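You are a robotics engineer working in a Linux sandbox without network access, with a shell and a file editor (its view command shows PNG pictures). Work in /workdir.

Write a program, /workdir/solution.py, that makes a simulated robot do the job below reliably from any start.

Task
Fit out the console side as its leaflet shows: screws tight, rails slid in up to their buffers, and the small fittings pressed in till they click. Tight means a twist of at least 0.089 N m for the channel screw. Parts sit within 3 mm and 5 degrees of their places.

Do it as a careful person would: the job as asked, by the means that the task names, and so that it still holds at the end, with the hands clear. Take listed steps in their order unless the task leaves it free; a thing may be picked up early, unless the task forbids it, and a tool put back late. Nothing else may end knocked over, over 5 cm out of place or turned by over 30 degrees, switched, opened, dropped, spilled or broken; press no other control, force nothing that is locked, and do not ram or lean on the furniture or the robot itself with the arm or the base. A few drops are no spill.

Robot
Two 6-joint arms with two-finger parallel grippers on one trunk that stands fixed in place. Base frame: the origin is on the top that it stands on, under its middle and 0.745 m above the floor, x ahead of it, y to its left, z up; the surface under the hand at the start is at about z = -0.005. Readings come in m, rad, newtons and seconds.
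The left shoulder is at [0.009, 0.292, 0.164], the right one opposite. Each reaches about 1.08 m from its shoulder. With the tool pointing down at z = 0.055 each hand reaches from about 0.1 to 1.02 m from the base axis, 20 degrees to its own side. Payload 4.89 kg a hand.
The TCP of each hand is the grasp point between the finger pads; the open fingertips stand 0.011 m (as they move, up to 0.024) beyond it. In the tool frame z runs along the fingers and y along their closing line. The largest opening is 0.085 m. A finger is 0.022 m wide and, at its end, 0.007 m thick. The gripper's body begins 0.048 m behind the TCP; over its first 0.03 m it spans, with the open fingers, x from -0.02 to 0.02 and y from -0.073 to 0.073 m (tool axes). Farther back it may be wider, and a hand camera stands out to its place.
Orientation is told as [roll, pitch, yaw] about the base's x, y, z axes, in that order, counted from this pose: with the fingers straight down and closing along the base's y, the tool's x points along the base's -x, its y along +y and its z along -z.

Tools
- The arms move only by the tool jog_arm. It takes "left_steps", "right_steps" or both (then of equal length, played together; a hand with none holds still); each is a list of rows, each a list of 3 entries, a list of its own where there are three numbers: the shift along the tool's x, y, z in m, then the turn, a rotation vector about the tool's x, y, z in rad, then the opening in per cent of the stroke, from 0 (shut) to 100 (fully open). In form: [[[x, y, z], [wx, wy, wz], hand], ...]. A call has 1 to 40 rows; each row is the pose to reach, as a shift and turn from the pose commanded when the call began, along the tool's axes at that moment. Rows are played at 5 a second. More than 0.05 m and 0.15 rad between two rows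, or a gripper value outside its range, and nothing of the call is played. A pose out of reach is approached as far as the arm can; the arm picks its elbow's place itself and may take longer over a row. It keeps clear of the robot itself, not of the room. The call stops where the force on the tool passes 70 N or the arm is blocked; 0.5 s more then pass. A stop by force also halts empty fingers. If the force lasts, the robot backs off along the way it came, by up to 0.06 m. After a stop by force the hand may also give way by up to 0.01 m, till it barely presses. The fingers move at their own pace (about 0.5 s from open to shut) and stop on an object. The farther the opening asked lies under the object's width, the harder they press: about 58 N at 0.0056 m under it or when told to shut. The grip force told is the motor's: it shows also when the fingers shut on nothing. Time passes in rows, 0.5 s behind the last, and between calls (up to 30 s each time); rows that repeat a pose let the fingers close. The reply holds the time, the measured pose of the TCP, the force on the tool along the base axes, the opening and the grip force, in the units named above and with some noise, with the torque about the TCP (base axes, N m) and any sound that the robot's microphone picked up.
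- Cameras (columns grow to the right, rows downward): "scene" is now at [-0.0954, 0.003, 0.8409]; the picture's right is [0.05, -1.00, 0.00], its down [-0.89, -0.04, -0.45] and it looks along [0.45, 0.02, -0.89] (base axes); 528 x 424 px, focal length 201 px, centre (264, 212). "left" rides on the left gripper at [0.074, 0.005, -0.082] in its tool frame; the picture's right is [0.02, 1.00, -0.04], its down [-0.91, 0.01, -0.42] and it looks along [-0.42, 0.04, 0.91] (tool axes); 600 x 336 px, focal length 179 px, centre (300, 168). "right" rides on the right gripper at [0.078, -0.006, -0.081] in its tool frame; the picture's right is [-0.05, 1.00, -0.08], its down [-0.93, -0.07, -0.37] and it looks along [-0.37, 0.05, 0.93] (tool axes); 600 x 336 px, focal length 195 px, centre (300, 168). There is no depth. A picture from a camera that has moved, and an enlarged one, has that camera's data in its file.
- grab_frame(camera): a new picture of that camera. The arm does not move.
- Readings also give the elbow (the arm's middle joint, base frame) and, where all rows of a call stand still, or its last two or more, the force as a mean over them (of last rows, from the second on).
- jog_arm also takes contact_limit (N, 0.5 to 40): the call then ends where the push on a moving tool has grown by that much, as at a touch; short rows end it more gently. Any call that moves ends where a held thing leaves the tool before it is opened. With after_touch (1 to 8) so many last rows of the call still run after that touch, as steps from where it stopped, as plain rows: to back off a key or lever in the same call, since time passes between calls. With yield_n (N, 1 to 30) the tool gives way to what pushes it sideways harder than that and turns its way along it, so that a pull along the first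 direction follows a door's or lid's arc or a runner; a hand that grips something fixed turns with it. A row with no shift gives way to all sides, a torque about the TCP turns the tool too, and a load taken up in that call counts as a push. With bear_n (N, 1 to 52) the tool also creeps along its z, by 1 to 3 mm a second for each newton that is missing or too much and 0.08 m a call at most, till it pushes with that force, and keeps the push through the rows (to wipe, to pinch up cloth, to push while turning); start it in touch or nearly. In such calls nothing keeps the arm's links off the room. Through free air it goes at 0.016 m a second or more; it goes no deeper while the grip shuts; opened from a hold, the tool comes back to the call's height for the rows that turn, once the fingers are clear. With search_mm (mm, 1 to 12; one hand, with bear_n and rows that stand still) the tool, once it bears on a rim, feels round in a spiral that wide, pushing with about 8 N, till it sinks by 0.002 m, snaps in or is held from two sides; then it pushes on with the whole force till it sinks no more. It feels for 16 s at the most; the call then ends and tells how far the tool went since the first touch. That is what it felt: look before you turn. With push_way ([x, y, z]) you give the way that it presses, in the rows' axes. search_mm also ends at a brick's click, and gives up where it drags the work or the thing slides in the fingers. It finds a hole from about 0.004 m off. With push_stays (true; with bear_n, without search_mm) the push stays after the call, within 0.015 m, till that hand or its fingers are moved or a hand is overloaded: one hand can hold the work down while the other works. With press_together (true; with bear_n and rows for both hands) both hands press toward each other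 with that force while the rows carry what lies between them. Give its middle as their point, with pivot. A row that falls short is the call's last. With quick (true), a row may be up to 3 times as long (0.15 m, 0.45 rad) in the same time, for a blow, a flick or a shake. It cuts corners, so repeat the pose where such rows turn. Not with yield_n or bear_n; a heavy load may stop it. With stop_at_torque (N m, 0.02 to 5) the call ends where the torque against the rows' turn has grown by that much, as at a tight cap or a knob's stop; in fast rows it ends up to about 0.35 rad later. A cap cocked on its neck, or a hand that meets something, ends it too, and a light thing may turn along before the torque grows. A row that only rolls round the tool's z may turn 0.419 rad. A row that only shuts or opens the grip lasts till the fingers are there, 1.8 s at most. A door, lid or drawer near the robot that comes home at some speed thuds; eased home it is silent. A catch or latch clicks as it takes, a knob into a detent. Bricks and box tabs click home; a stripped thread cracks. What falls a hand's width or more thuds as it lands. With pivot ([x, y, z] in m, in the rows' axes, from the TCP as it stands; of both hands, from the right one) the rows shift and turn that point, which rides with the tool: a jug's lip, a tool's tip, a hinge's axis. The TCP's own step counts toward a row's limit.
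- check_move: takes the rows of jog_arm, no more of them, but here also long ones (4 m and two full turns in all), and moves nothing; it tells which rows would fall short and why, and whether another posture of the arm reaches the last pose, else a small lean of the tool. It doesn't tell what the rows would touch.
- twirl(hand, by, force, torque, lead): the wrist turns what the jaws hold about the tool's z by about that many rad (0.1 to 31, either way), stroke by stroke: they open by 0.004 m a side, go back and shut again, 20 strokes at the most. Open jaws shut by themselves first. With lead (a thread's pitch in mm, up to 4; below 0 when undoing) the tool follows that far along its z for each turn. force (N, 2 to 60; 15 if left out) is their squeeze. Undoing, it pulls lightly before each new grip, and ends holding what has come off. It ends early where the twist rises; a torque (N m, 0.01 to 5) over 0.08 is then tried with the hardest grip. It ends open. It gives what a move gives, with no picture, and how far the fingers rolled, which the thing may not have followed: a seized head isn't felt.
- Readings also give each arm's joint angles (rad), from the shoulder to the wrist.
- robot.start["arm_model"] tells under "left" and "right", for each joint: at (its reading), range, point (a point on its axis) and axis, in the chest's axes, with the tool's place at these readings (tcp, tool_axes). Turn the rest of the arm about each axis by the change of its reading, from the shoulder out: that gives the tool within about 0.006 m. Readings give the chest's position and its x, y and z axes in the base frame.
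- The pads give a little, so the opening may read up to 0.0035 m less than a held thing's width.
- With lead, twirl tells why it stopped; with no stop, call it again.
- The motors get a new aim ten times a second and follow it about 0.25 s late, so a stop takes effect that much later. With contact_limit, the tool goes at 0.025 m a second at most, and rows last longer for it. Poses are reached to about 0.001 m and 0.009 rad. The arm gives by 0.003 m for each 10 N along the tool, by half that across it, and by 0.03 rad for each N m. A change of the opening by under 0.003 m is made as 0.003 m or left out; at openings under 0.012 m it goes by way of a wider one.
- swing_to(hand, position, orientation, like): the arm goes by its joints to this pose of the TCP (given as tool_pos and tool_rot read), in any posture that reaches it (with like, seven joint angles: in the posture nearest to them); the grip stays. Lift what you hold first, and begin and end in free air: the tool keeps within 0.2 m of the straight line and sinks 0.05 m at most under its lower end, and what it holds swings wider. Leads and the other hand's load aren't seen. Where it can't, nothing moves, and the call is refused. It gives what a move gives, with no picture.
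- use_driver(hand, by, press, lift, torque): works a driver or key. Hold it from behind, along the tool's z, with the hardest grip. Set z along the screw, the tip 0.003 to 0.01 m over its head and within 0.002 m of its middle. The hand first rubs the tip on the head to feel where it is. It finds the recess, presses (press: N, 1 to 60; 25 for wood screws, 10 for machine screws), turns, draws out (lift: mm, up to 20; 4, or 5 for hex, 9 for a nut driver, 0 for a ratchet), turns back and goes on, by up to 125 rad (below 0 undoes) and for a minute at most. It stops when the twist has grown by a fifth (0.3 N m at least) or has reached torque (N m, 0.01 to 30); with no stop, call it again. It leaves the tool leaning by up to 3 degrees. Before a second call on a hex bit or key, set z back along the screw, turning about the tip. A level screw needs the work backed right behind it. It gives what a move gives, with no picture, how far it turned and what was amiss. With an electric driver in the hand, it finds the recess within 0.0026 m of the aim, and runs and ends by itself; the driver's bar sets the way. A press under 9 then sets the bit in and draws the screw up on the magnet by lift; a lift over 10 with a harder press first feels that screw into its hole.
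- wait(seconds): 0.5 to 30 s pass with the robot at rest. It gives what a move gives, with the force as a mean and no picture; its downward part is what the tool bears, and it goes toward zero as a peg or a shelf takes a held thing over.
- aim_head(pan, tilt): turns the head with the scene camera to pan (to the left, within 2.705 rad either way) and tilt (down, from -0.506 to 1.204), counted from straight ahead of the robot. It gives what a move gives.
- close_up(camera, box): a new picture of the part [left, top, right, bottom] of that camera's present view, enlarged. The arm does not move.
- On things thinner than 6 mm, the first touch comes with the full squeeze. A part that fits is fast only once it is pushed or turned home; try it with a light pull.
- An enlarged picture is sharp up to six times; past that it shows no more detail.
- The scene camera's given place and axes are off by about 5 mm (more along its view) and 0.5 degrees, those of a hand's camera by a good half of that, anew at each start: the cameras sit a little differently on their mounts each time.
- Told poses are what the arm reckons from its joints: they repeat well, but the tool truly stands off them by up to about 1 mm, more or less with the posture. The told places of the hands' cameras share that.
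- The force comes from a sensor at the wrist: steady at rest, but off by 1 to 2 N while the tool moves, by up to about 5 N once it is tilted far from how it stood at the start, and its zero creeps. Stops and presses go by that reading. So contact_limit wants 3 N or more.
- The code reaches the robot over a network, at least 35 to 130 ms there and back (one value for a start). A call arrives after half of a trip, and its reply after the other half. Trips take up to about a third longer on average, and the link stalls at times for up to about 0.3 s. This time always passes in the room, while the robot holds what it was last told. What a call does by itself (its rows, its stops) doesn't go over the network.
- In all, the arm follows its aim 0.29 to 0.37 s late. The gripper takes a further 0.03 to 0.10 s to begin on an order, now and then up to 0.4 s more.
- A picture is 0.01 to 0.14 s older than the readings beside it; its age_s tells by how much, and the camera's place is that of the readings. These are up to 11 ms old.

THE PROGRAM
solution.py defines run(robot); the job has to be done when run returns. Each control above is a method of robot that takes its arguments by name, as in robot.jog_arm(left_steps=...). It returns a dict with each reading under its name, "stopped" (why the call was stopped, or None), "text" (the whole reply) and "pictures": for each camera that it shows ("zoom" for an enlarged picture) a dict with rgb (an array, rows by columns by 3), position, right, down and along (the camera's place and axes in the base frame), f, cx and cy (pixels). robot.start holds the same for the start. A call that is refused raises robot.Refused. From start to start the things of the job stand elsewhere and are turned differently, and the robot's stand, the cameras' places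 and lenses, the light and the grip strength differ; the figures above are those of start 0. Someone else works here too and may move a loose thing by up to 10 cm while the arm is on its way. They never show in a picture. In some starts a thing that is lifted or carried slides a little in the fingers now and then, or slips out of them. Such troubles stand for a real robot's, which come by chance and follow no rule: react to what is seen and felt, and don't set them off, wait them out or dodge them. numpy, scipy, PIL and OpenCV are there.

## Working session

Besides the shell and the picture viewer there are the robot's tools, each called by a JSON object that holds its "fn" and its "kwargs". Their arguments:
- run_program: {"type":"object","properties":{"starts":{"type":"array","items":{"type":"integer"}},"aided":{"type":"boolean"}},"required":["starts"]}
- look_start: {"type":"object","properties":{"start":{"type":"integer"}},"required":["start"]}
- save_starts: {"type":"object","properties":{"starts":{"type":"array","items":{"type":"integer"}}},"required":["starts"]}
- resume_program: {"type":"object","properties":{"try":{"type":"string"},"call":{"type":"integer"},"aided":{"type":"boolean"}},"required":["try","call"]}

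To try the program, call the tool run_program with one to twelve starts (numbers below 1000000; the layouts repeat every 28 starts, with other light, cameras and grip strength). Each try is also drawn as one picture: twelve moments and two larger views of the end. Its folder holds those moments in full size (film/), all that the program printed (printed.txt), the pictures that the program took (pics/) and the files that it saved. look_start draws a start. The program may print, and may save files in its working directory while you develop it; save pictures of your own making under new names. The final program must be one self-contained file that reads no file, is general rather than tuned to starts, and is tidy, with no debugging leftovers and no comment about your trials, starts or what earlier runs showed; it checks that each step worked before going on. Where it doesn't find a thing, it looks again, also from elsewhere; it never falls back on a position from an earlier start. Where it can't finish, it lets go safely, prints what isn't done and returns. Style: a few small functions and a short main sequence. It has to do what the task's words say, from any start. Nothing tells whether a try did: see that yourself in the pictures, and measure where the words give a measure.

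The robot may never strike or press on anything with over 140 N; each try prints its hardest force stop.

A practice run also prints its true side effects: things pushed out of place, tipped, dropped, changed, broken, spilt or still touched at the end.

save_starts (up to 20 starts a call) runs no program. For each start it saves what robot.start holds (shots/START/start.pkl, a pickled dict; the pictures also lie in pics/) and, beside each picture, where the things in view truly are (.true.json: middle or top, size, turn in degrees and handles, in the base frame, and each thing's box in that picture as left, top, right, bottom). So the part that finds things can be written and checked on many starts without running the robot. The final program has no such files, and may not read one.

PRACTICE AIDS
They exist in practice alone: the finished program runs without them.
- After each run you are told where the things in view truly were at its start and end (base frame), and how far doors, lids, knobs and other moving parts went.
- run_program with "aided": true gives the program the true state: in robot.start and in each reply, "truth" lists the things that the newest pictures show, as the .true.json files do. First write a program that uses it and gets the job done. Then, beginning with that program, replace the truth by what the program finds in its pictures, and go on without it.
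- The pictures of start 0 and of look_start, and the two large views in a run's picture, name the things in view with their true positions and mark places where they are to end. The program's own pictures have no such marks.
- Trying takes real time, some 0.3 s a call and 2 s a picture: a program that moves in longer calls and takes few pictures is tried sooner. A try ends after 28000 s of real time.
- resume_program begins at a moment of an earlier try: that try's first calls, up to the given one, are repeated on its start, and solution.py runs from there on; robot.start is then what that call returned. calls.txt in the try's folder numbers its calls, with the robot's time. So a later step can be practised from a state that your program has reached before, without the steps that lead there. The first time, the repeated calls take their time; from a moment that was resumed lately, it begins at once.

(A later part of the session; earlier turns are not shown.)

```bash
cd /workdir && wc -l src/*.py && ls
```

```text
  252 src/a_base.py
  120 src/b_panel.py
  106 src/c_parts.py
  205 src/d_sight.py
  133 src/f_room.py
  176 src/g_look.py
  244 src/h_fetch.py
  193 src/h_fit.py
   72 src/i_driver.py
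   94 src/j_main.py
 1595 total
__pycache__
bak
build.sh
dev
mont.py
pics
runs
shots
solution.py
src
start0
```

```bash
cd /workdir && cat src/a_base.py
```

```text
"""Fits out the console side: channels, screws, buffers, rails, catches, clips, dowels.

Poses are 4 x 4 matrices in the base frame. Lengths are in millimetres, save at the robot's interface.
"""
import dataclasses
import itertools

import cv2
import numpy as np
from scipy.optimize import least_squares
from scipy.spatial import ConvexHull
from scipy.spatial.transform import Rotation


class Trouble(Exception):
    """A step did not work out."""


# ---------------------------------------------------------------- geometry

def shift(x=0.0, y=0.0, z=0.0):
    pose = np.eye(4)
    pose[:3, 3] = x, y, z
    return pose


def turn(x=0.0, y=0.0, z=0.0):
    """A turn by a rotation vector in degrees."""
    pose = np.eye(4)
    pose[:3, :3] = cv2.Rodrigues(np.radians([x, y, z]))[0]
    return pose


def from_six(six):
    return shift(*six[:3]) @ turn(*six[3:])


def to_six(pose):
    return np.r_[pose[:3, 3], Rotation.from_matrix(pose[:3, :3]).as_rotvec(degrees=True)]


def apply(pose, points):
    return np.asarray(points, float) @ pose[:3, :3].T + pose[:3, 3]


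def gap(a, b):
    """Distance and angle between two poses."""
    six = to_six(inv(a) @ b)
    return norm(six[:3]), norm(six[3:])


def heading(pose):
    return np.degrees(np.arctan2(pose[1, 0], pose[0, 0]))


def at_height(pose, z):
    return shift(z=z - pose[2, 3]) @ pose


def in_steps(poses, step):
    """The way from the first pose through the others, in steps of at most that length and 8 degrees."""
    path = []
    for start, end in zip(poses, poses[1:]):
        six = to_six(inv(start) @ end)
        count = int(max(norm(six[:3]) / step, norm(six[3:]) / 8) + 0.99)
        path += [start @ from_six(six * (k + 1) / count) for k in range(count)]
    return path


inv, norm = np.linalg.inv, np.linalg.norm
DOWN = np.diag([-1.0, 1.0, -1.0, 1.0])  # the tool pointing down, its camera on the -x side


# ---------------------------------------------------------------- pictures

class View:
    """A picture with the pose of its camera."""

    def __init__(self, picture, correction=np.eye(4), white=1.0, screens=()):
        self.rgb = (np.asarray(picture["rgb"]) / white).astype(np.float32)
        self.screens = list(screens)  # solids that may hide a part of a thing
        self.f = picture["f"]
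        self.centre = np.array([picture["cx"], picture["cy"]]) - 0.5
        self.size = np.array(self.rgb.shape[1::-1])
        axes = np.column_stack([picture[k] for k in ("right", "down", "along")])
        self.told = shift(*1000 * np.asarray(picture["position"]))
        self.told[:3, :3] = Rotation.from_matrix(axes).as_matrix()
        self.pose = self.told @ correction

    def project(self, points):
        local = apply(inv(self.pose), points)
        return self.centre + self.f * local[..., :2] / np.maximum(local[..., 2:], 1.0)

    def on_level(self, pixels, z):
        """Where the rays through the pixels meet the level z."""
        flat = (np.asarray(pixels) - self.centre) / self.f
        rays = flat @ self.pose[:3, :2].T + self.pose[:3, 2]
        return self.pose[:3, 3] + rays * (z - self.pose[2, 3]) / np.minimum(rays[..., 2:], -1e-3)

    def sample(self, image, pixels):
        """The values at the pixels of an image that has the picture's size."""
        rows = np.float32(pixels).reshape(-1, pixels.shape[-2], 2)
        values = cv2.remap(image, rows, None, cv2.INTER_LINEAR, borderMode=cv2.BORDER_REPLICATE)
        return values.reshape(pixels.shape[:-1] + image.shape[2:])

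    def shows(self, pixels, margin=2):
        return np.all((pixels >= margin) & (pixels <= self.size - 1 - margin), axis=-1)

    def box_round(self, points, margin):
        """The box to enlarge so that it shows the points, six times at the most."""
        pixels = np.clip(self.project(points).reshape(-1, 2), 0, self.size)
        low, high = pixels.min(0) - margin, pixels.max(0) + margin
        half = self.size * np.clip(((high - low) / self.size).max(), 1 / 6, 0.98) / 2
        middle = np.clip((low + high) / 2, half, self.size - half)
        return [int(round(v)) for v in (*(middle - half), *(middle + half))]


# ---------------------------------------------------------------- hands

STROKE = 85.0
SHOULDER = np.array([60.0, 420.0, 164.0])  # on the left arm's first axis


def tip_reach(width):
    """How far the fingertips stand beyond the TCP at this opening."""
    return np.sqrt(57.15 ** 2 - (width / 2 - 5.5) ** 2) - 33.15


@dataclasses.dataclass
class Load:
    kind: object
    pose: np.ndarray  # in the tool's frame
    width: float
    home: np.ndarray  # the pose that it was taken from


class Hand:
    """One arm with its gripper and its camera."""

    def __init__(self, robot, name):
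        self.robot, self.name, self.side = robot, name, 1 if name == "left" else -1
        self.reply = robot.start
        self.aim = self.pose
        self.opening = STROKE
        self.wide = View(robot.start["pictures"][name])
        self.mount = inv(self.pose) @ self.wide.told
        self.correction, self.white = np.eye(4), 1.0
        self.panel = None  # as this arm reckons it
        self.load = None
        self.clicked = False

    def read(self, what):
        return np.asarray(self.reply[f"{self.name}_{what}"], float)

    @property
    def pose(self):
        pose = shift(*1000 * self.read("tool_pos"))
        pose[:3, :3] = Rotation.from_euler("xyz", self.read("tool_rot")).as_matrix()
        return pose @ DOWN

    @property
    def width(self):
        return 1000 * float(self.read("gripper_width"))

    @property
    def load_pose(self):
        return self.pose @ self.load.pose

    def with_load_at(self, pose):
        return pose @ inv(self.load.pose)

    def row(self, pose):
        six = to_six(inv(self.aim) @ pose)
        return [(six[:3] / 1000).tolist(), np.radians(six[3:]).tolist(), 100 * self.opening / STROKE]

    def reaches(self, *poses):
        """Whether the arm can go through the poses without meeting the robot itself or a joint's end."""
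        try:
            text = self.robot.check_move(**{f"{self.name}_steps": [self.row(pose) for pose in poses]})["text"]
        except self.robot.Refused:
            return False
        return "every row is in reach" in text

    def jog(self, *poses, step=35.0, rows=0, **options):
        """Goes through the poses and stays for some rows. Tells why it stopped early, if it did."""
        path = in_steps((self.aim,) + poses, step)
        path += [poses[-1]] * max(rows, 1 - len(path))
        for k in range(0, len(path), 40):
            part = path[k:k + 40]
            self.reply = self.robot.jog_arm(**{f"{self.name}_steps": [self.row(pose) for pose in part]}, **options)
            self.aim = self.pose if self.reply["stopped"] or "bear_n" in options else part[-1]
            self.clicked |= "snap" in self.reply["text"]
            if self.reply["stopped"]:
                break
        return self.reply["stopped"]

    def move(self, *poses, step=35.0, rows=0):
        """Goes through the poses in free air."""
        for _ in range(3):
            if self.jog(*poses, step=step, rows=rows):
                raise Trouble(f"the {self.name} arm was {self.reply['stopped']}")
            distance, angle = gap(poses[-1], self.pose)
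            if distance < 2 and angle < 1:
                return
            self.aim, poses = self.pose, poses[-1:]
            if norm(self.read("contact_force")) > 14:
                break
        raise Trouble(f"the {self.name} arm does not get to its aim")

    def lift(self, height, step=35.0):
        self.move(shift(z=height) @ self.aim, step=step)

    def bear(self, force, *poses, **options):
        """Bears down with a force in newtons, aiming a little inward since the arm gives outward under it."""
        out = complex(*self.pose[:2, 3] - SHOULDER[:2] * (1, self.side))
        inward = -0.18 * np.exp(1j * (np.angle(out) + self.side * np.arcsin(134 / abs(out))))
        way = np.array([inward.real, inward.imag, -1]) @ self.aim[:3, :3]
        return self.jog(*poses, bear_n=force, push_way=(way / norm(way)).tolist(), **options)

    def feel_for_hole(self, reach):
        """Rubs the load round on what it touches. Tells whether it is in a hole then."""
        return "sank" in str(self.bear(10, self.aim, rows=2, search_mm=reach))

    def rub(self, force, radius):
        """Bears down while going twice round a small circle."""
        self.bear(force, *(shift(radius * np.cos(a), radius * np.sin(a)) @ self.aim for a in range(13)), self.aim, rows=3)

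    def press(self, *forces):
        """Presses straight down with one force after the other, till something clicks."""
        spot = self.pose[:2, 3]
        for force in forces:
            if not self.clicked:
                astray = self.pose[:2, 3] - spot - 0.15 * self.read("contact_force")[:2]
                self.bear(force, shift(*-astray * (norm(astray) > 0.5)) @ self.aim, rows=6)

    def settle(self):
        self.reply = self.robot.wait(seconds=0.5)

    def grip(self, opening):
        self.opening = float(np.clip(opening, 0, STROKE))
        self.jog(self.aim, rows=2)

    def glance(self):
        return View(self.robot.grab_frame(camera=self.name)["pictures"][self.name], self.correction)

    def look(self, points, margin):
        """A picture from the hand's camera, enlarged round the points."""
        self.wide.pose = self.pose @ self.mount @ self.correction
        picture = self.robot.close_up(camera=self.name, box=self.wide.box_round(points, margin))["pictures"]["zoom"]
        return View(picture, self.correction, self.white, finger_solids(self.pose, self.width))
```

```bash
cd /workdir && cat src/c_parts.py src/f_room.py src/g_look.py
```

```text
# ---------------------------------------------------------------- the things and their places

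def box(x, y, z):
    """The corners of a box. Each side is a span, or a length centred on zero."""
    return np.array(list(itertools.product(*(s if np.ndim(s) else (-s / 2, s / 2) for s in (x, y, z)))), float)


def rod(diameter, z, x=0.0):
    rim = diameter / 2 * np.exp(2j * np.pi * np.arange(16) / 16)
    return np.array([(x + p.real, p.imag, level) for p in rim for level in z])


def planes_of(solid):
    return np.unique(ConvexHull(solid).equations.round(6), axis=0)


def edge_points(solid):
    """Points along the edges of a convex solid, each with the direction of its edge."""
    planes = planes_of(solid)
    on_plane = abs(solid @ planes[:, :3].T + planes[:, 3]) < 1e-3
    points = []
    for a, b in itertools.combinations(range(len(solid)), 2):
        if (on_plane[a] & on_plane[b]).sum() >= 2:
            edge = solid[b] - solid[a]
            count = max(1, round(min(norm(edge) / 1.2, 2 * np.sqrt(norm(edge)))))
            points += [(solid[a] + edge * (k + 0.5) / count, edge / norm(edge)) for k in range(count)]
    return points


@dataclasses.dataclass(eq=False)
class Kind:
    """A kind of thing, made of convex solids. Its frame has z up and x along it; the fingers close along y."""
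    name: str
    solids: list
    tint: tuple  # its shares of red, green and blue under white light, in per cent; None where it mirrors
    plain: float  # the clearness of its edges in plain view
    turns: tuple = (0,)  # the turns about z that leave it as it is
    width: float = 0.0  # between the fingers
    tips: float = 0.0  # the level of the fingertips
    spots: tuple = (0,)  # where along x it may be held, the best first
    entry: float = 0.0  # how far it goes into its seat
    sunk: float = 0.0  # how far its origin lies under the top of the tray
    shade: float = 999.0  # the brightness that it stays under
    leans: tuple = (0, 10, -10, 20, -20, 30, -30, 38, -38, 45, -45)  # of the tool that holds it

    def __post_init__(self):
        corners = np.vstack(self.solids)
        self.bounds = corners.min(0), corners.max(0)
        self.corners = corners[ConvexHull(corners).vertices]
        self.middle = np.mean(self.bounds, axis=0)
        self.size = norm(np.ptp(corners, axis=0))
        self.end_for_end = shift(*self.middle) @ turn(y=180) @ shift(*-self.middle)
        self.long = np.ptp(corners[:, 0]) > 100
        self.boxes = [(solid.min(0), solid.max(0)) for solid in self.solids if np.ptp(solid[:, 2]) > 0.3]
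        self.planes = [planes_of(solid) for solid in self.solids]
        self.marks = [k for k, solid in enumerate(self.solids) if np.ptp(solid[:, 2]) < 0.3]
        edges = np.array([point for solid in self.solids for point in edge_points(solid)])
        self.outline = np.vstack([edges[::6, 0], np.linspace(0, self.middle, 10)])  # to keep clear when carried
        crosswise = abs(edges[:, 1, np.ptp(corners, axis=0).argmax()]) < 0.9
        self.edges = np.repeat(edges, 1 + 2 * crosswise * (np.ptp(corners, axis=0).max() > 100), axis=0)


def both_sides(*solids):
    return [solid * (1, side, 1) for solid in solids for side in (1, -1)]


ROUND = tuple(range(0, 360, 15))
CHANNEL = Kind("channel", [box(250, 45, (0, 2.5)), box((122.5, 125), 45, (0, 13.5)), rod(4.6, (2.5, 10), 113),
                           rod(5, (2.4, 2.6), -70), rod(5, (2.4, 2.6), 45),
                           *both_sides(box(250, (20, 22.5), (0, 13.5)), box((-125, 103), (16, 22.5), (11, 13.5)),
                                       box((-110, -9), (10.5, 13), (2.4, 2.6)), box((0, 101), (10.5, 13), (2.4, 2.6)))],
               (30, 32, 38), 0.3, width=45, tips=3, spots=(10, 30, 50, 70, 85, 100, -20), entry=6)
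RAIL = Kind("rail", [box(228, 27, (7.5, 12.3)), box((-114, -111.5), 20, (12.3, 26)), box((-65, -35), 7.5, (12.2, 12.4)),
                     *(box((x - 5.5, x + 5.5), 4.2, (12.2, 12.4)) for x in (-94, 6, 46, 91)),
                     np.vstack([box((-114, 102), 38, (0, 7.5)), box((113, 114), 30, (2, 5.5))[4:]])],
            (32, 33, 35), 0.45, width=38, tips=1, spots=(-15, -35, -55, 5))
SCREW = Kind("screw", [rod(8.8, (12.2, 15.7)), rod(4.6, (0.3, 6)), rod(4.6, (6, 12.2)), rod(5.6, (15.6, 15.8))],
             (20, 32, 48), 0.33, ROUND, width=9, tips=10, entry=2.5, sunk=6)
BUFFER = Kind("buffer", [box(15.3, 25.7, (0.4, 20.6))], (17, 30, 53), 0.9, (0, 180), width=26, tips=12.5, entry=8)
CATCH = Kind("catch", [box(42.8, 11.7, (0.6, 8.6)), box((-21.4, -9.4), 11.7, (8.6, 13.2)), box(29, 6.8, (-3.8, 0.6))],
             (64, 19, 17), 0.9, width=12, tips=2, spots=(0, -6, 6), entry=4)
CLIP = Kind("clip", [box(33.6, 15.8, (0.2, 8.5)), *both_sides(box(33.6, (2.1, 7.9), (8.5, 17.8))),
                     rod(4.6, (-7.5, 0.2), -10), rod(4.6, (-7.5, 0.2), 10)],
            (48, 30, 22), 0.7, (0, 180), width=16, tips=6, entry=8, shade=70)
DOWEL = Kind("dowel", [np.vstack([rod(7.9, (12, z)), rod(6.2, (end,))]) for z, end in ((1, 0), (29, 30))],
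             (42, 33, 25), 0.38, ROUND, width=8, tips=18, entry=12, sunk=12)
DRIVER = Kind("driver", [np.vstack([box(x, y, (112, 219.5)) for x, y in ((40.4, 22), (38, 31), (31, 38), (22, 40.4))]),
                         box(11, 2.6, (221.4, 221.6)), box(2.6, 11, (221.4, 221.6))],
              (21, 52, 27), 0.5, (0, 90, 180, 270), width=42, tips=173, entry=64, leans=(0,))
BIT = Kind("bit", [rod(6.3, (22, 70)), rod(5.6, (7, 22)), np.vstack([rod(5.6, (7,)), rod(2, (0,))])], None, 0.17, ROUND)
STAND = Kind("tool stand", [box((-137.5, 52.5), 70, (-6, 64)), rod(28, (80, 190), -85), rod(11, (63.9, 64.1))], (45, 34, 21), 0.4)
LEAFLET = Kind("leaflet", [box(420, (0, 2), (0, 297))], (36, 34, 30), 0.4)

TRAY_TOP, RACK_TOP = 16 - PANEL_TOP, 9 - PANEL_TOP
CHANNEL_FLOOR = 2.5
SEATS = {
    CHANNEL: [shift(-21, y) for y in LANES],
    SCREW: [shift(x, y) for y in LANES for x in SCREW_X],
    BUFFER: [shift(92, y, CHANNEL_FLOOR) for y in LANES],
    RAIL: [shift(-30, y, CHANNEL_FLOOR) for y in LANES],
    CATCH: [shift(-80, y, CHANNEL_FLOOR + 12) for y in LANES],
    CLIP: [shift(CLIP_X, y) @ turn(z=90) for y in LANES],
    DOWEL: [shift(x, y, -DOWEL.entry) for x, y in DOWEL_HOLES],
}


# ---------------------------------------------------------------- the arms in the room

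def arm_shape(side, tool, opening):
    """The arm and its hand as balls (x, y, z, radius), and the spare to the ends of its reach in mm."""
    base, axis = SHOULDER * (1, side, 1), tool[:3, 2]
    wrist = tool[:3, 3] - 242 * axis
    radius = norm((wrist - base)[:2])
    pan = np.arctan2(*(wrist - base)[1::-1]) + side * np.arcsin(134 / max(radius, 134))
    out, left = np.array([np.cos(pan), np.sin(pan), 0]), np.array([-np.sin(pan), np.cos(pan), 0])
    inward, back = -side * left, np.cross(left, axis)
    back /= norm(back)
    forearm_end = wrist + 100 * back - 127 * inward
    span = complex((forearm_end - base) @ out, forearm_end[2] - base[2])
    lift = np.angle(span) + np.arccos(min((425 ** 2 - 392 ** 2 + abs(span) ** 2) / (850 * abs(span)), 1))
    elbow = base + 425 * (np.cos(lift) * out + (0, 0, np.sin(lift))) + 7 * inward
    arm = [(*elbow, 48), (*elbow + 20 * inward, 65), (*forearm_end - 20 * inward, 52), (*wrist + 50 * back, 50)]
    arm += [(*forearm_end + way * inward, 52) for way in (30, 80, 127)]
    arm += [(*forearm_end + share * (elbow - forearm_end), 48) for share in (0.15, 0.3, 0.45)]
    half, tip = opening / 2, tip_reach(opening)
    finger = [(x, half + y, tip - z, r) for x in (-7, 7) for y, z, r in ((3, 3.5, 3.5), (6, 13, 7), (6, 25, 8))]
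    finger += [(x, half + 3, tip - 1, 1) for x in (-10, 10)]
    finger += [(0, half + 9, tip - 38, 13), (0, half + 16, tip - 53, 16), (0, 0.6 * half + 36, tip - 70, 17),
               (0, 0.2 * half + 52, tip - 85, 18), (0, 35, -90, 25)]
    hand = np.array([(x, way * y, z, r) for x, y, z, r in finger for way in (1, -1)]
                    + [(0, 0, z, 47) for z in (-100, -140, -190, -242)] + [(84, 0, -92, 32), (50, 0, -120, 30)])
    roll = np.degrees(np.arccos(np.clip(back @ tool[:3, 0], -1, 1)))
    balls = np.vstack([arm, np.c_[apply(tool, hand[:, :3]), hand[:, 3]]])
    other_foot = np.interp(balls[:, 2], (60, 100, 240, 300), (92, 65, 65, -100))  # its radius at each ball's height
    off_foot = norm(balls[:, :2] - base[:2] * (1, -1), axis=1) - balls[:, 3] - other_foot
    return balls, min(800 - abs(span), radius - 190, 168 - roll, off_foot.min())


@dataclasses.dataclass(eq=False)
class Thing:
    kind: Kind
    pose: np.ndarray
    fitted: bool = False
    margin: float = 0.0  # to be kept round it
    stray: bool = False  # it has fallen, or was put aside
    jumps: int = 0  # how often it was not where the last look had it


class Room:
    """The workplace round the panel, and the things seen in it."""

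    FIXTURES = {"bench": ((-2000, -2000, -500), (2000, 2000, -PANEL_TOP)),
                "side wall": ((600, -2000, -500), (2000, 2000, 2000)),
                "back wall": ((-2000, 430, -500), (2000, 2000, 2000)),
                "jig": ((-167, -137, -500), (167, 137, -18)),
                "near stops": ((-167, -137, -500), (167, -76, -8)),
                "far stops": ((-167, 76, -500), (167, 137, -8)),
                "panel": ((-150, -120, -500), (150, 120, 0)),
                "tray": ((195, -139, -500), (435, 40, TRAY_TOP))}

    def __init__(self, panel):
        self.panel, self.things = panel, []
        self.dismissed = []  # things that are no longer there, or were not at a closer look
        self.socket = None  # the pose from which the last thing was drawn
        self.lost = None  # the point near which a thing has got out of sight
        self.lookouts = []  # poses of the left hand, each with its view as the present step began

    def loose(self, kind):
        return [thing for thing in self.things if thing.kind is kind and not thing.fitted]

    def dismiss(self, thing):
        self.things.remove(thing)
        if thing.stray:
            self.lost = thing.pose[:3, 3]
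        else:
            self.dismissed.append(thing)

    def look(self, hand, points, margin=12):
        view = hand.look(points, margin)
        view.screens += [planes_of(box(*np.transpose(self.FIXTURES[name]))) @ inv(self.panel)
                         for name in ("jig", "panel", "tray")]
        view.screens += [planes_of(box(*np.transpose(solid))) @ inv(thing.pose) for thing in self.things
                         if thing.fitted and thing.kind is CHANNEL for solid in CHANNEL.boxes]
        return view

    def clearance(self, balls, without=None):
        """How far the balls keep off everything but the one thing."""
        blocks = [(self.panel, *bounds) for bounds in self.FIXTURES.values()]
        blocks += [(thing.pose, low - thing.margin, high + thing.margin)
                   for thing in self.things if thing is not without for low, high in thing.kind.boxes]
        poses, low, high = (np.array(column, float) for column in zip(*blocks))
        local = (balls[:, :3] - poses[:, None, :3, 3]) @ poses[:, :3, :3]
        outside = np.maximum(low[:, None] - local, local - high[:, None])
        return (norm(np.maximum(outside, 0), axis=2) + np.minimum(outside.max(2), 0) - balls[:, 3]).min()

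    def spare(self, hand, tool, opening, without=None):
        balls, reach = arm_shape(hand.side, tool, opening)
        return min(reach, self.clearance(balls, without))

    def spare_along(self, hand, path):
        """The least room on the way, against what its ends have."""
        poses = [a @ from_six(share * to_six(inv(a) @ b)) for a, b in zip([hand.aim] + path, path)
                 for share in np.linspace(0, 1, 2 + int(gap(a, b)[0] / 20 + gap(a, b)[1] / 10))]
        checks = [[self.spare(hand, pose, max(hand.width, hand.opening)) for pose in poses]]
        if hand.load:
            points = hand.load.kind.outline
            checks.append([self.clearance(np.c_[apply(pose @ hand.load.pose, points), np.full(len(points), 12)])
                           for pose in poses])
        return min(min(spares) - min(0, spares[0], spares[-1]) for spares in checks)

    def way(self, hand, goal, level=75.0):
        """A free way to the goal, if there is one, with the TCP at least `level` over the panel in between."""
        ways = []
        for height in self.panel[2, 3] + level + np.array([0, 50, 120, 220]):
            first, last = (at_height(pose, max(pose[2, 3], height)) for pose in (hand.aim, goal))
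            middle = shift(*self.panel[:2, 3], max(height, (first[2, 3] + last[2, 3]) / 2))
            as_first, as_last = (middle @ shift(*-pose[:3, 3]) @ pose for pose in (first, last))
            neutral = middle @ turn(z=-45 * hand.side) @ DOWN
            ways += [[first, *via, last, goal] for via in ([], [as_first, as_last], [as_first, neutral, as_last])]
        return next((way for way in ways if self.spare_along(hand, way) > -1 and hand.reaches(*way)), None)

    def travel(self, hand, goal, level=75.0, step=35.0):
        way = self.way(hand, goal, level)
        if not way:
            raise Trouble(f"the {hand.name} arm has no free way")
        hand.move(*way, step=step, rows=3)

    def face(self, hand, target, distance, tilts=(0, 15, 30), yaws=(0, -45, -90, 45, -135, 90)):
        """Brings the hand's camera before the target at one of the tilts and yaws. Tells whether it could."""
        for tilt, yaw, slant in itertools.product(tilts, yaws, (10, 22)):
            camera = shift(*target) @ turn(z=yaw * hand.side) @ turn(y=-tilt) @ shift(z=distance)
            tool = camera @ turn(y=slant) @ DOWN @ shift(*-hand.mount[:3, 3])
            way = self.spare(hand, tool, hand.opening) > 3 and self.way(hand, tool)
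            if way:
                hand.move(*way, rows=3)
                return True
        return False


# ---------------------------------------------------------------- looking for things

PLAIN, FAINT = 0.5, 0.38  # the clearness from which a thing counts as seen, from near and from afar
RACK = ((-560, -300, -500), (-170, 300, RACK_TOP))
OVER_RACK = [((-335, -60), (-335, 90)), ((-380, 10), (-290, -120)), ((-290, 150), (-250, 0))]  # pairs of standpoints
OVER_TRAY = [((350, -60), (210, -60)), ((250, -130), (300, 10)), ((170, -90), (310, -110))]


def overlap(kind, pose, other):
    """Whether a thing at this pose would stand in the other one."""
    for inner, outer, (low, high) in ((pose @ shift(*kind.middle), other.pose, other.kind.bounds),
                                      (other.pose @ shift(*other.kind.middle), pose, kind.bounds)):
        local = apply(inv(outer), inner[:3, 3])
        if np.all((local > low - (6, 6, 15)) & (local < high + (6, 6, 15))):
            return True
    return False


def survey(room, hand, ground, standpoints, kinds):
    """Looks at a ground from two standpoints in the panel's frame, and notes the things that were missing."""
    long, views = kinds[0].long, []
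    low, high = np.transpose(ground)[:2], ground[1][2]
    for standpoint in standpoints:
        below = room.panel @ shift(*standpoint, high)
        area = apply(below, box(420, 420, 0)) if long else apply(room.panel, box(*low, (high, high + 20)))
        if not room.face(hand, below[:3, 3], 330 if long else 240):
            return
        views.append(room.look(hand, area))
    for kind in kinds:
        rest, count = shift(z=-kind.sunk), len(SEATS[kind])
        found = [result for pair in (views, views[::-1])
                 for result in find(kind, pair[:1] if long else pair, room.panel, ground, rest, 3 * count + 4)]
        for pose, clear in sorted(found, key=lambda result: -result[1]):
            known = (any(overlap(kind, pose, other) for other in room.things + ([] if long else room.dismissed))
                     or any(other.kind is kind and gap(other.pose, pose)[0] < 6 for other in room.dismissed))
            if clear > FAINT and not known and sum(thing.kind is kind for thing in room.things) < count:
                room.things.append(Thing(kind, pose))


def changes(room, hand, kind):
    """Points at which something new has turned up since the step began, the likeliest first."""
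    x, y = np.meshgrid(np.arange(-520, 560, 1.5), np.arange(-300, 300, 1.5))
    places = np.array([apply(room.panel, np.dstack([x, y, 0 * x + z])) for z in range(-38, 26, 7)])
    scores, hand.opening = np.zeros(places.shape[:3], np.float32), STROKE
    for tool, before in room.lookouts:
        room.travel(hand, tool)
        now = hand.glance()
        for score, level in zip(scores, places):
            a, b = colours_at(before, level), colours_at(now, level)
            contrast = abs(a - b).sum(2) / ((a + b).sum(2) + 60) * now.shows(now.project(level), 4)
            contrast = cv2.morphologyEx(contrast, cv2.MORPH_OPEN, np.ones((3, 3))) ** 2
            score += cv2.GaussianBlur(contrast / (contrast + 0.06 ** 2), (0, 0), kind.size / 12)
    best, level = scores.max(0), scores.argmax(0)
    known = [apply(thing.pose, kind.middle) for thing in room.things + room.dismissed if thing.kind is kind]

    def promise(peak):
        point = places[level[peak]][peak]
        explained = any(norm(point - middle) < kind.size / 3 + 5 for middle in known)
        return best[peak] * (0.4 if explained else 1) / (1 + norm((point - room.lost)[:2]) / 300)

    peaks = map(tuple, np.argwhere((best > 0.1) & (best == cv2.dilate(best, np.ones((int(kind.size),) * 2)))))
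    return [places[level[peak]][peak] for peak in sorted(peaks, key=promise, reverse=True)]


def postures(kind):
    """Turns in steps of 45 degrees that leave a thing looking different each."""
    shapes = {}
    for yaw, pitch, spin in itertools.product(range(0, 360, 45), range(0, 181, 45), range(0, 360, 90)):
        posture = turn(z=yaw) @ turn(y=pitch) @ turn(z=spin) @ shift(*-kind.middle)
        shapes.setdefault(frozenset(map(tuple, np.round(apply(posture, kind.corners) + 0.0123, 1))), posture)
    return list(shapes.values())


def any_pose(room, kind, views, point):
    """The pose and clearness of a thing that lies anyhow about a point, and is none of those known."""
    if kind.long:
        grounds = [((-600, -400, -500), (500, 400, z)) for z in (RACK_TOP, -12, 8)]
        places = [place for ground in grounds
                  for place, _ in likely_places(kind, views, room.panel, ground, np.ptp(kind.bounds, axis=0), 5)]
        guesses, spread = [place @ turn(z=a) for place in places for a in (0, 180)], (15, 6, 10, 12, 7, 4)
    else:
        guesses, spread = [shift(*point) @ posture for posture in postures(kind)], 3 * (3 + kind.size / 10,) + (20, 20, 20)

    def fits(poses, share):
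        found = [fit(kind, views, pose, pose @ shift(*kind.middle), np.multiply(spread, share)) for pose in poses]
        others = [apply(thing.pose, kind.middle) for thing in room.things if thing.kind is kind]
        return sorted((result for result in found
                       if all(norm(apply(result[0], kind.middle) - other) > 0.7 * kind.width for other in others)),
                      key=lambda result: -result[1])

    best = fits(guesses, 1)[:5]
    return clearest(best + fits([pose for pose, _ in best], 0.4))


def locate(room, hand, kind, point):
    """Looks at a point from three sides. Gives the pose and clearness of the thing that lies there."""
    views = []
    for tilts, yaws in (((22, 12), (0, -30, 30)), ((-22, -12), (0, -30, 30)), ((25, -25, 12), (-90, -60, 90))):
        if room.face(hand, point, 140 + 0.7 * kind.size, tilts, yaws):
            views.append(room.look(hand, point + box(*3 * [kind.size + 20]) * (1, 1, 0.2)))
    pose, clear = any_pose(room, kind, views, point) if len(views) > 1 else (None, 0.0)
    if clear > PLAIN and kind is BUFFER and shows_hole(room, hand, pose):
        pose = pose @ kind.end_for_end
    return pose, clear


def shows_hole(room, hand, pose):
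    """Whether a buffer at this pose has its hole in what would be its top."""
    top = pose @ shift(z=BUFFER.bounds[1][2])
    toward = np.degrees(np.arctan2(-top[1, 2], -top[0, 2]))
    tilt, yaw = (40, toward) if abs(toward + 30) < 90 else (-40, toward % 360 - 180)
    room.face(hand, top[:3, 3], 160, *([] if top[2, 2] > 0.7 else [(tilt, 0.6 * tilt), (yaw, yaw - 30, yaw + 30)]))
    view = room.look(hand, apply(pose, BUFFER.corners))
    middle, round_it = (colours_at(view, apply(top, rod(diameter, (0,)))).mean() for diameter in (1.5, 10))
    return abs(np.log(middle / round_it)) > 0.15


def note_stray(room, kind, pose):
    """Notes a thing that was found again, resting on its ground, with y level if it is round."""
    if kind is DOWEL and pose[2, 2] < 0:
        pose = pose @ kind.end_for_end
    if kind.turns == ROUND:
        pose = pose @ turn(z=np.degrees(np.arctan2(pose[2, 1], pose[2, 0])))
    afloat = room.clearance(np.c_[apply(pose, kind.corners), 0 * kind.corners[:, 0]])
    room.things.append(Thing(kind, shift(z=-afloat * (abs(afloat) < 2)) @ pose, stray=True))
    room.lost = None


def find_stray(room, hand, kind):
    """Looks for a lost thing where the workplace has changed, and for the dowels that may stand round it."""
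    found = []
    for point in changes(room, hand, kind)[:4] + [room.lost]:
        found.append(locate(room, hand, kind, point))
        if found[-1][1] > 0.8:
            break
    pose, clear = clearest(found)
    room.lost = None
    if clear > PLAIN:
        note_stray(room, kind, pose)
        if not room.loose(DOWEL) and apply(inv(room.panel), pose[:3, 3])[0] > 150:
            survey(room, hand, Room.FIXTURES["tray"], OVER_TRAY[0], [DOWEL])


def search(room, hand, kind):
    """Looks for a thing that got lost, and from one place after another till a loose one of the kind is known."""
    ground, pairs = (RACK, OVER_RACK) if kind.long else (Room.FIXTURES["tray"], OVER_TRAY)
    for _ in range(2):
        if room.lost is not None:
            find_stray(room, hand, kind)
        for standpoints in pairs:
            if not room.loose(kind):
                survey(room, hand, ground, standpoints, [kind])
        if room.loose(kind):
            return
        room.dismissed.clear()
        room.lost = apply(room.panel, (*pairs[0][0], ground[1][2]))
    raise Trouble(f"no {kind.name} is to be seen")


def spot(room, hand, thing):
    """Looks at a thing from near and corrects its pose. Tells whether it is there."""
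    kind, guesses = thing.kind, [thing.pose]
    view = room.look(hand, apply(thing.pose, kind.corners))
    frame = shift(*apply(thing.pose, kind.middle)) @ turn(z=heading(thing.pose))
    spins_unseen = kind.turns == ROUND and abs(thing.pose[2, 2]) > 0.95
    spread = np.array((50, 8, 0, 0, 0, 5) if kind.long else (8, 8, 0, 0, 0, 0 if spins_unseen else 20))
    if 180 not in kind.turns and not thing.stray:
        guesses.append(thing.pose @ turn(z=180))
    pose, clear = clearest(refit(kind, [view], guess, frame, np.minimum(spread, 3), spread) for guess in guesses)
    if kind.long:
        pose, clear = refit(kind, [view], pose, pose @ shift(*kind.middle), (1, 1, 0, 0, 0, 1), (4, 4, 6, 15, 4, 1))
    if clear > PLAIN:
        thing.pose = pose
    return clear > PLAIN
```

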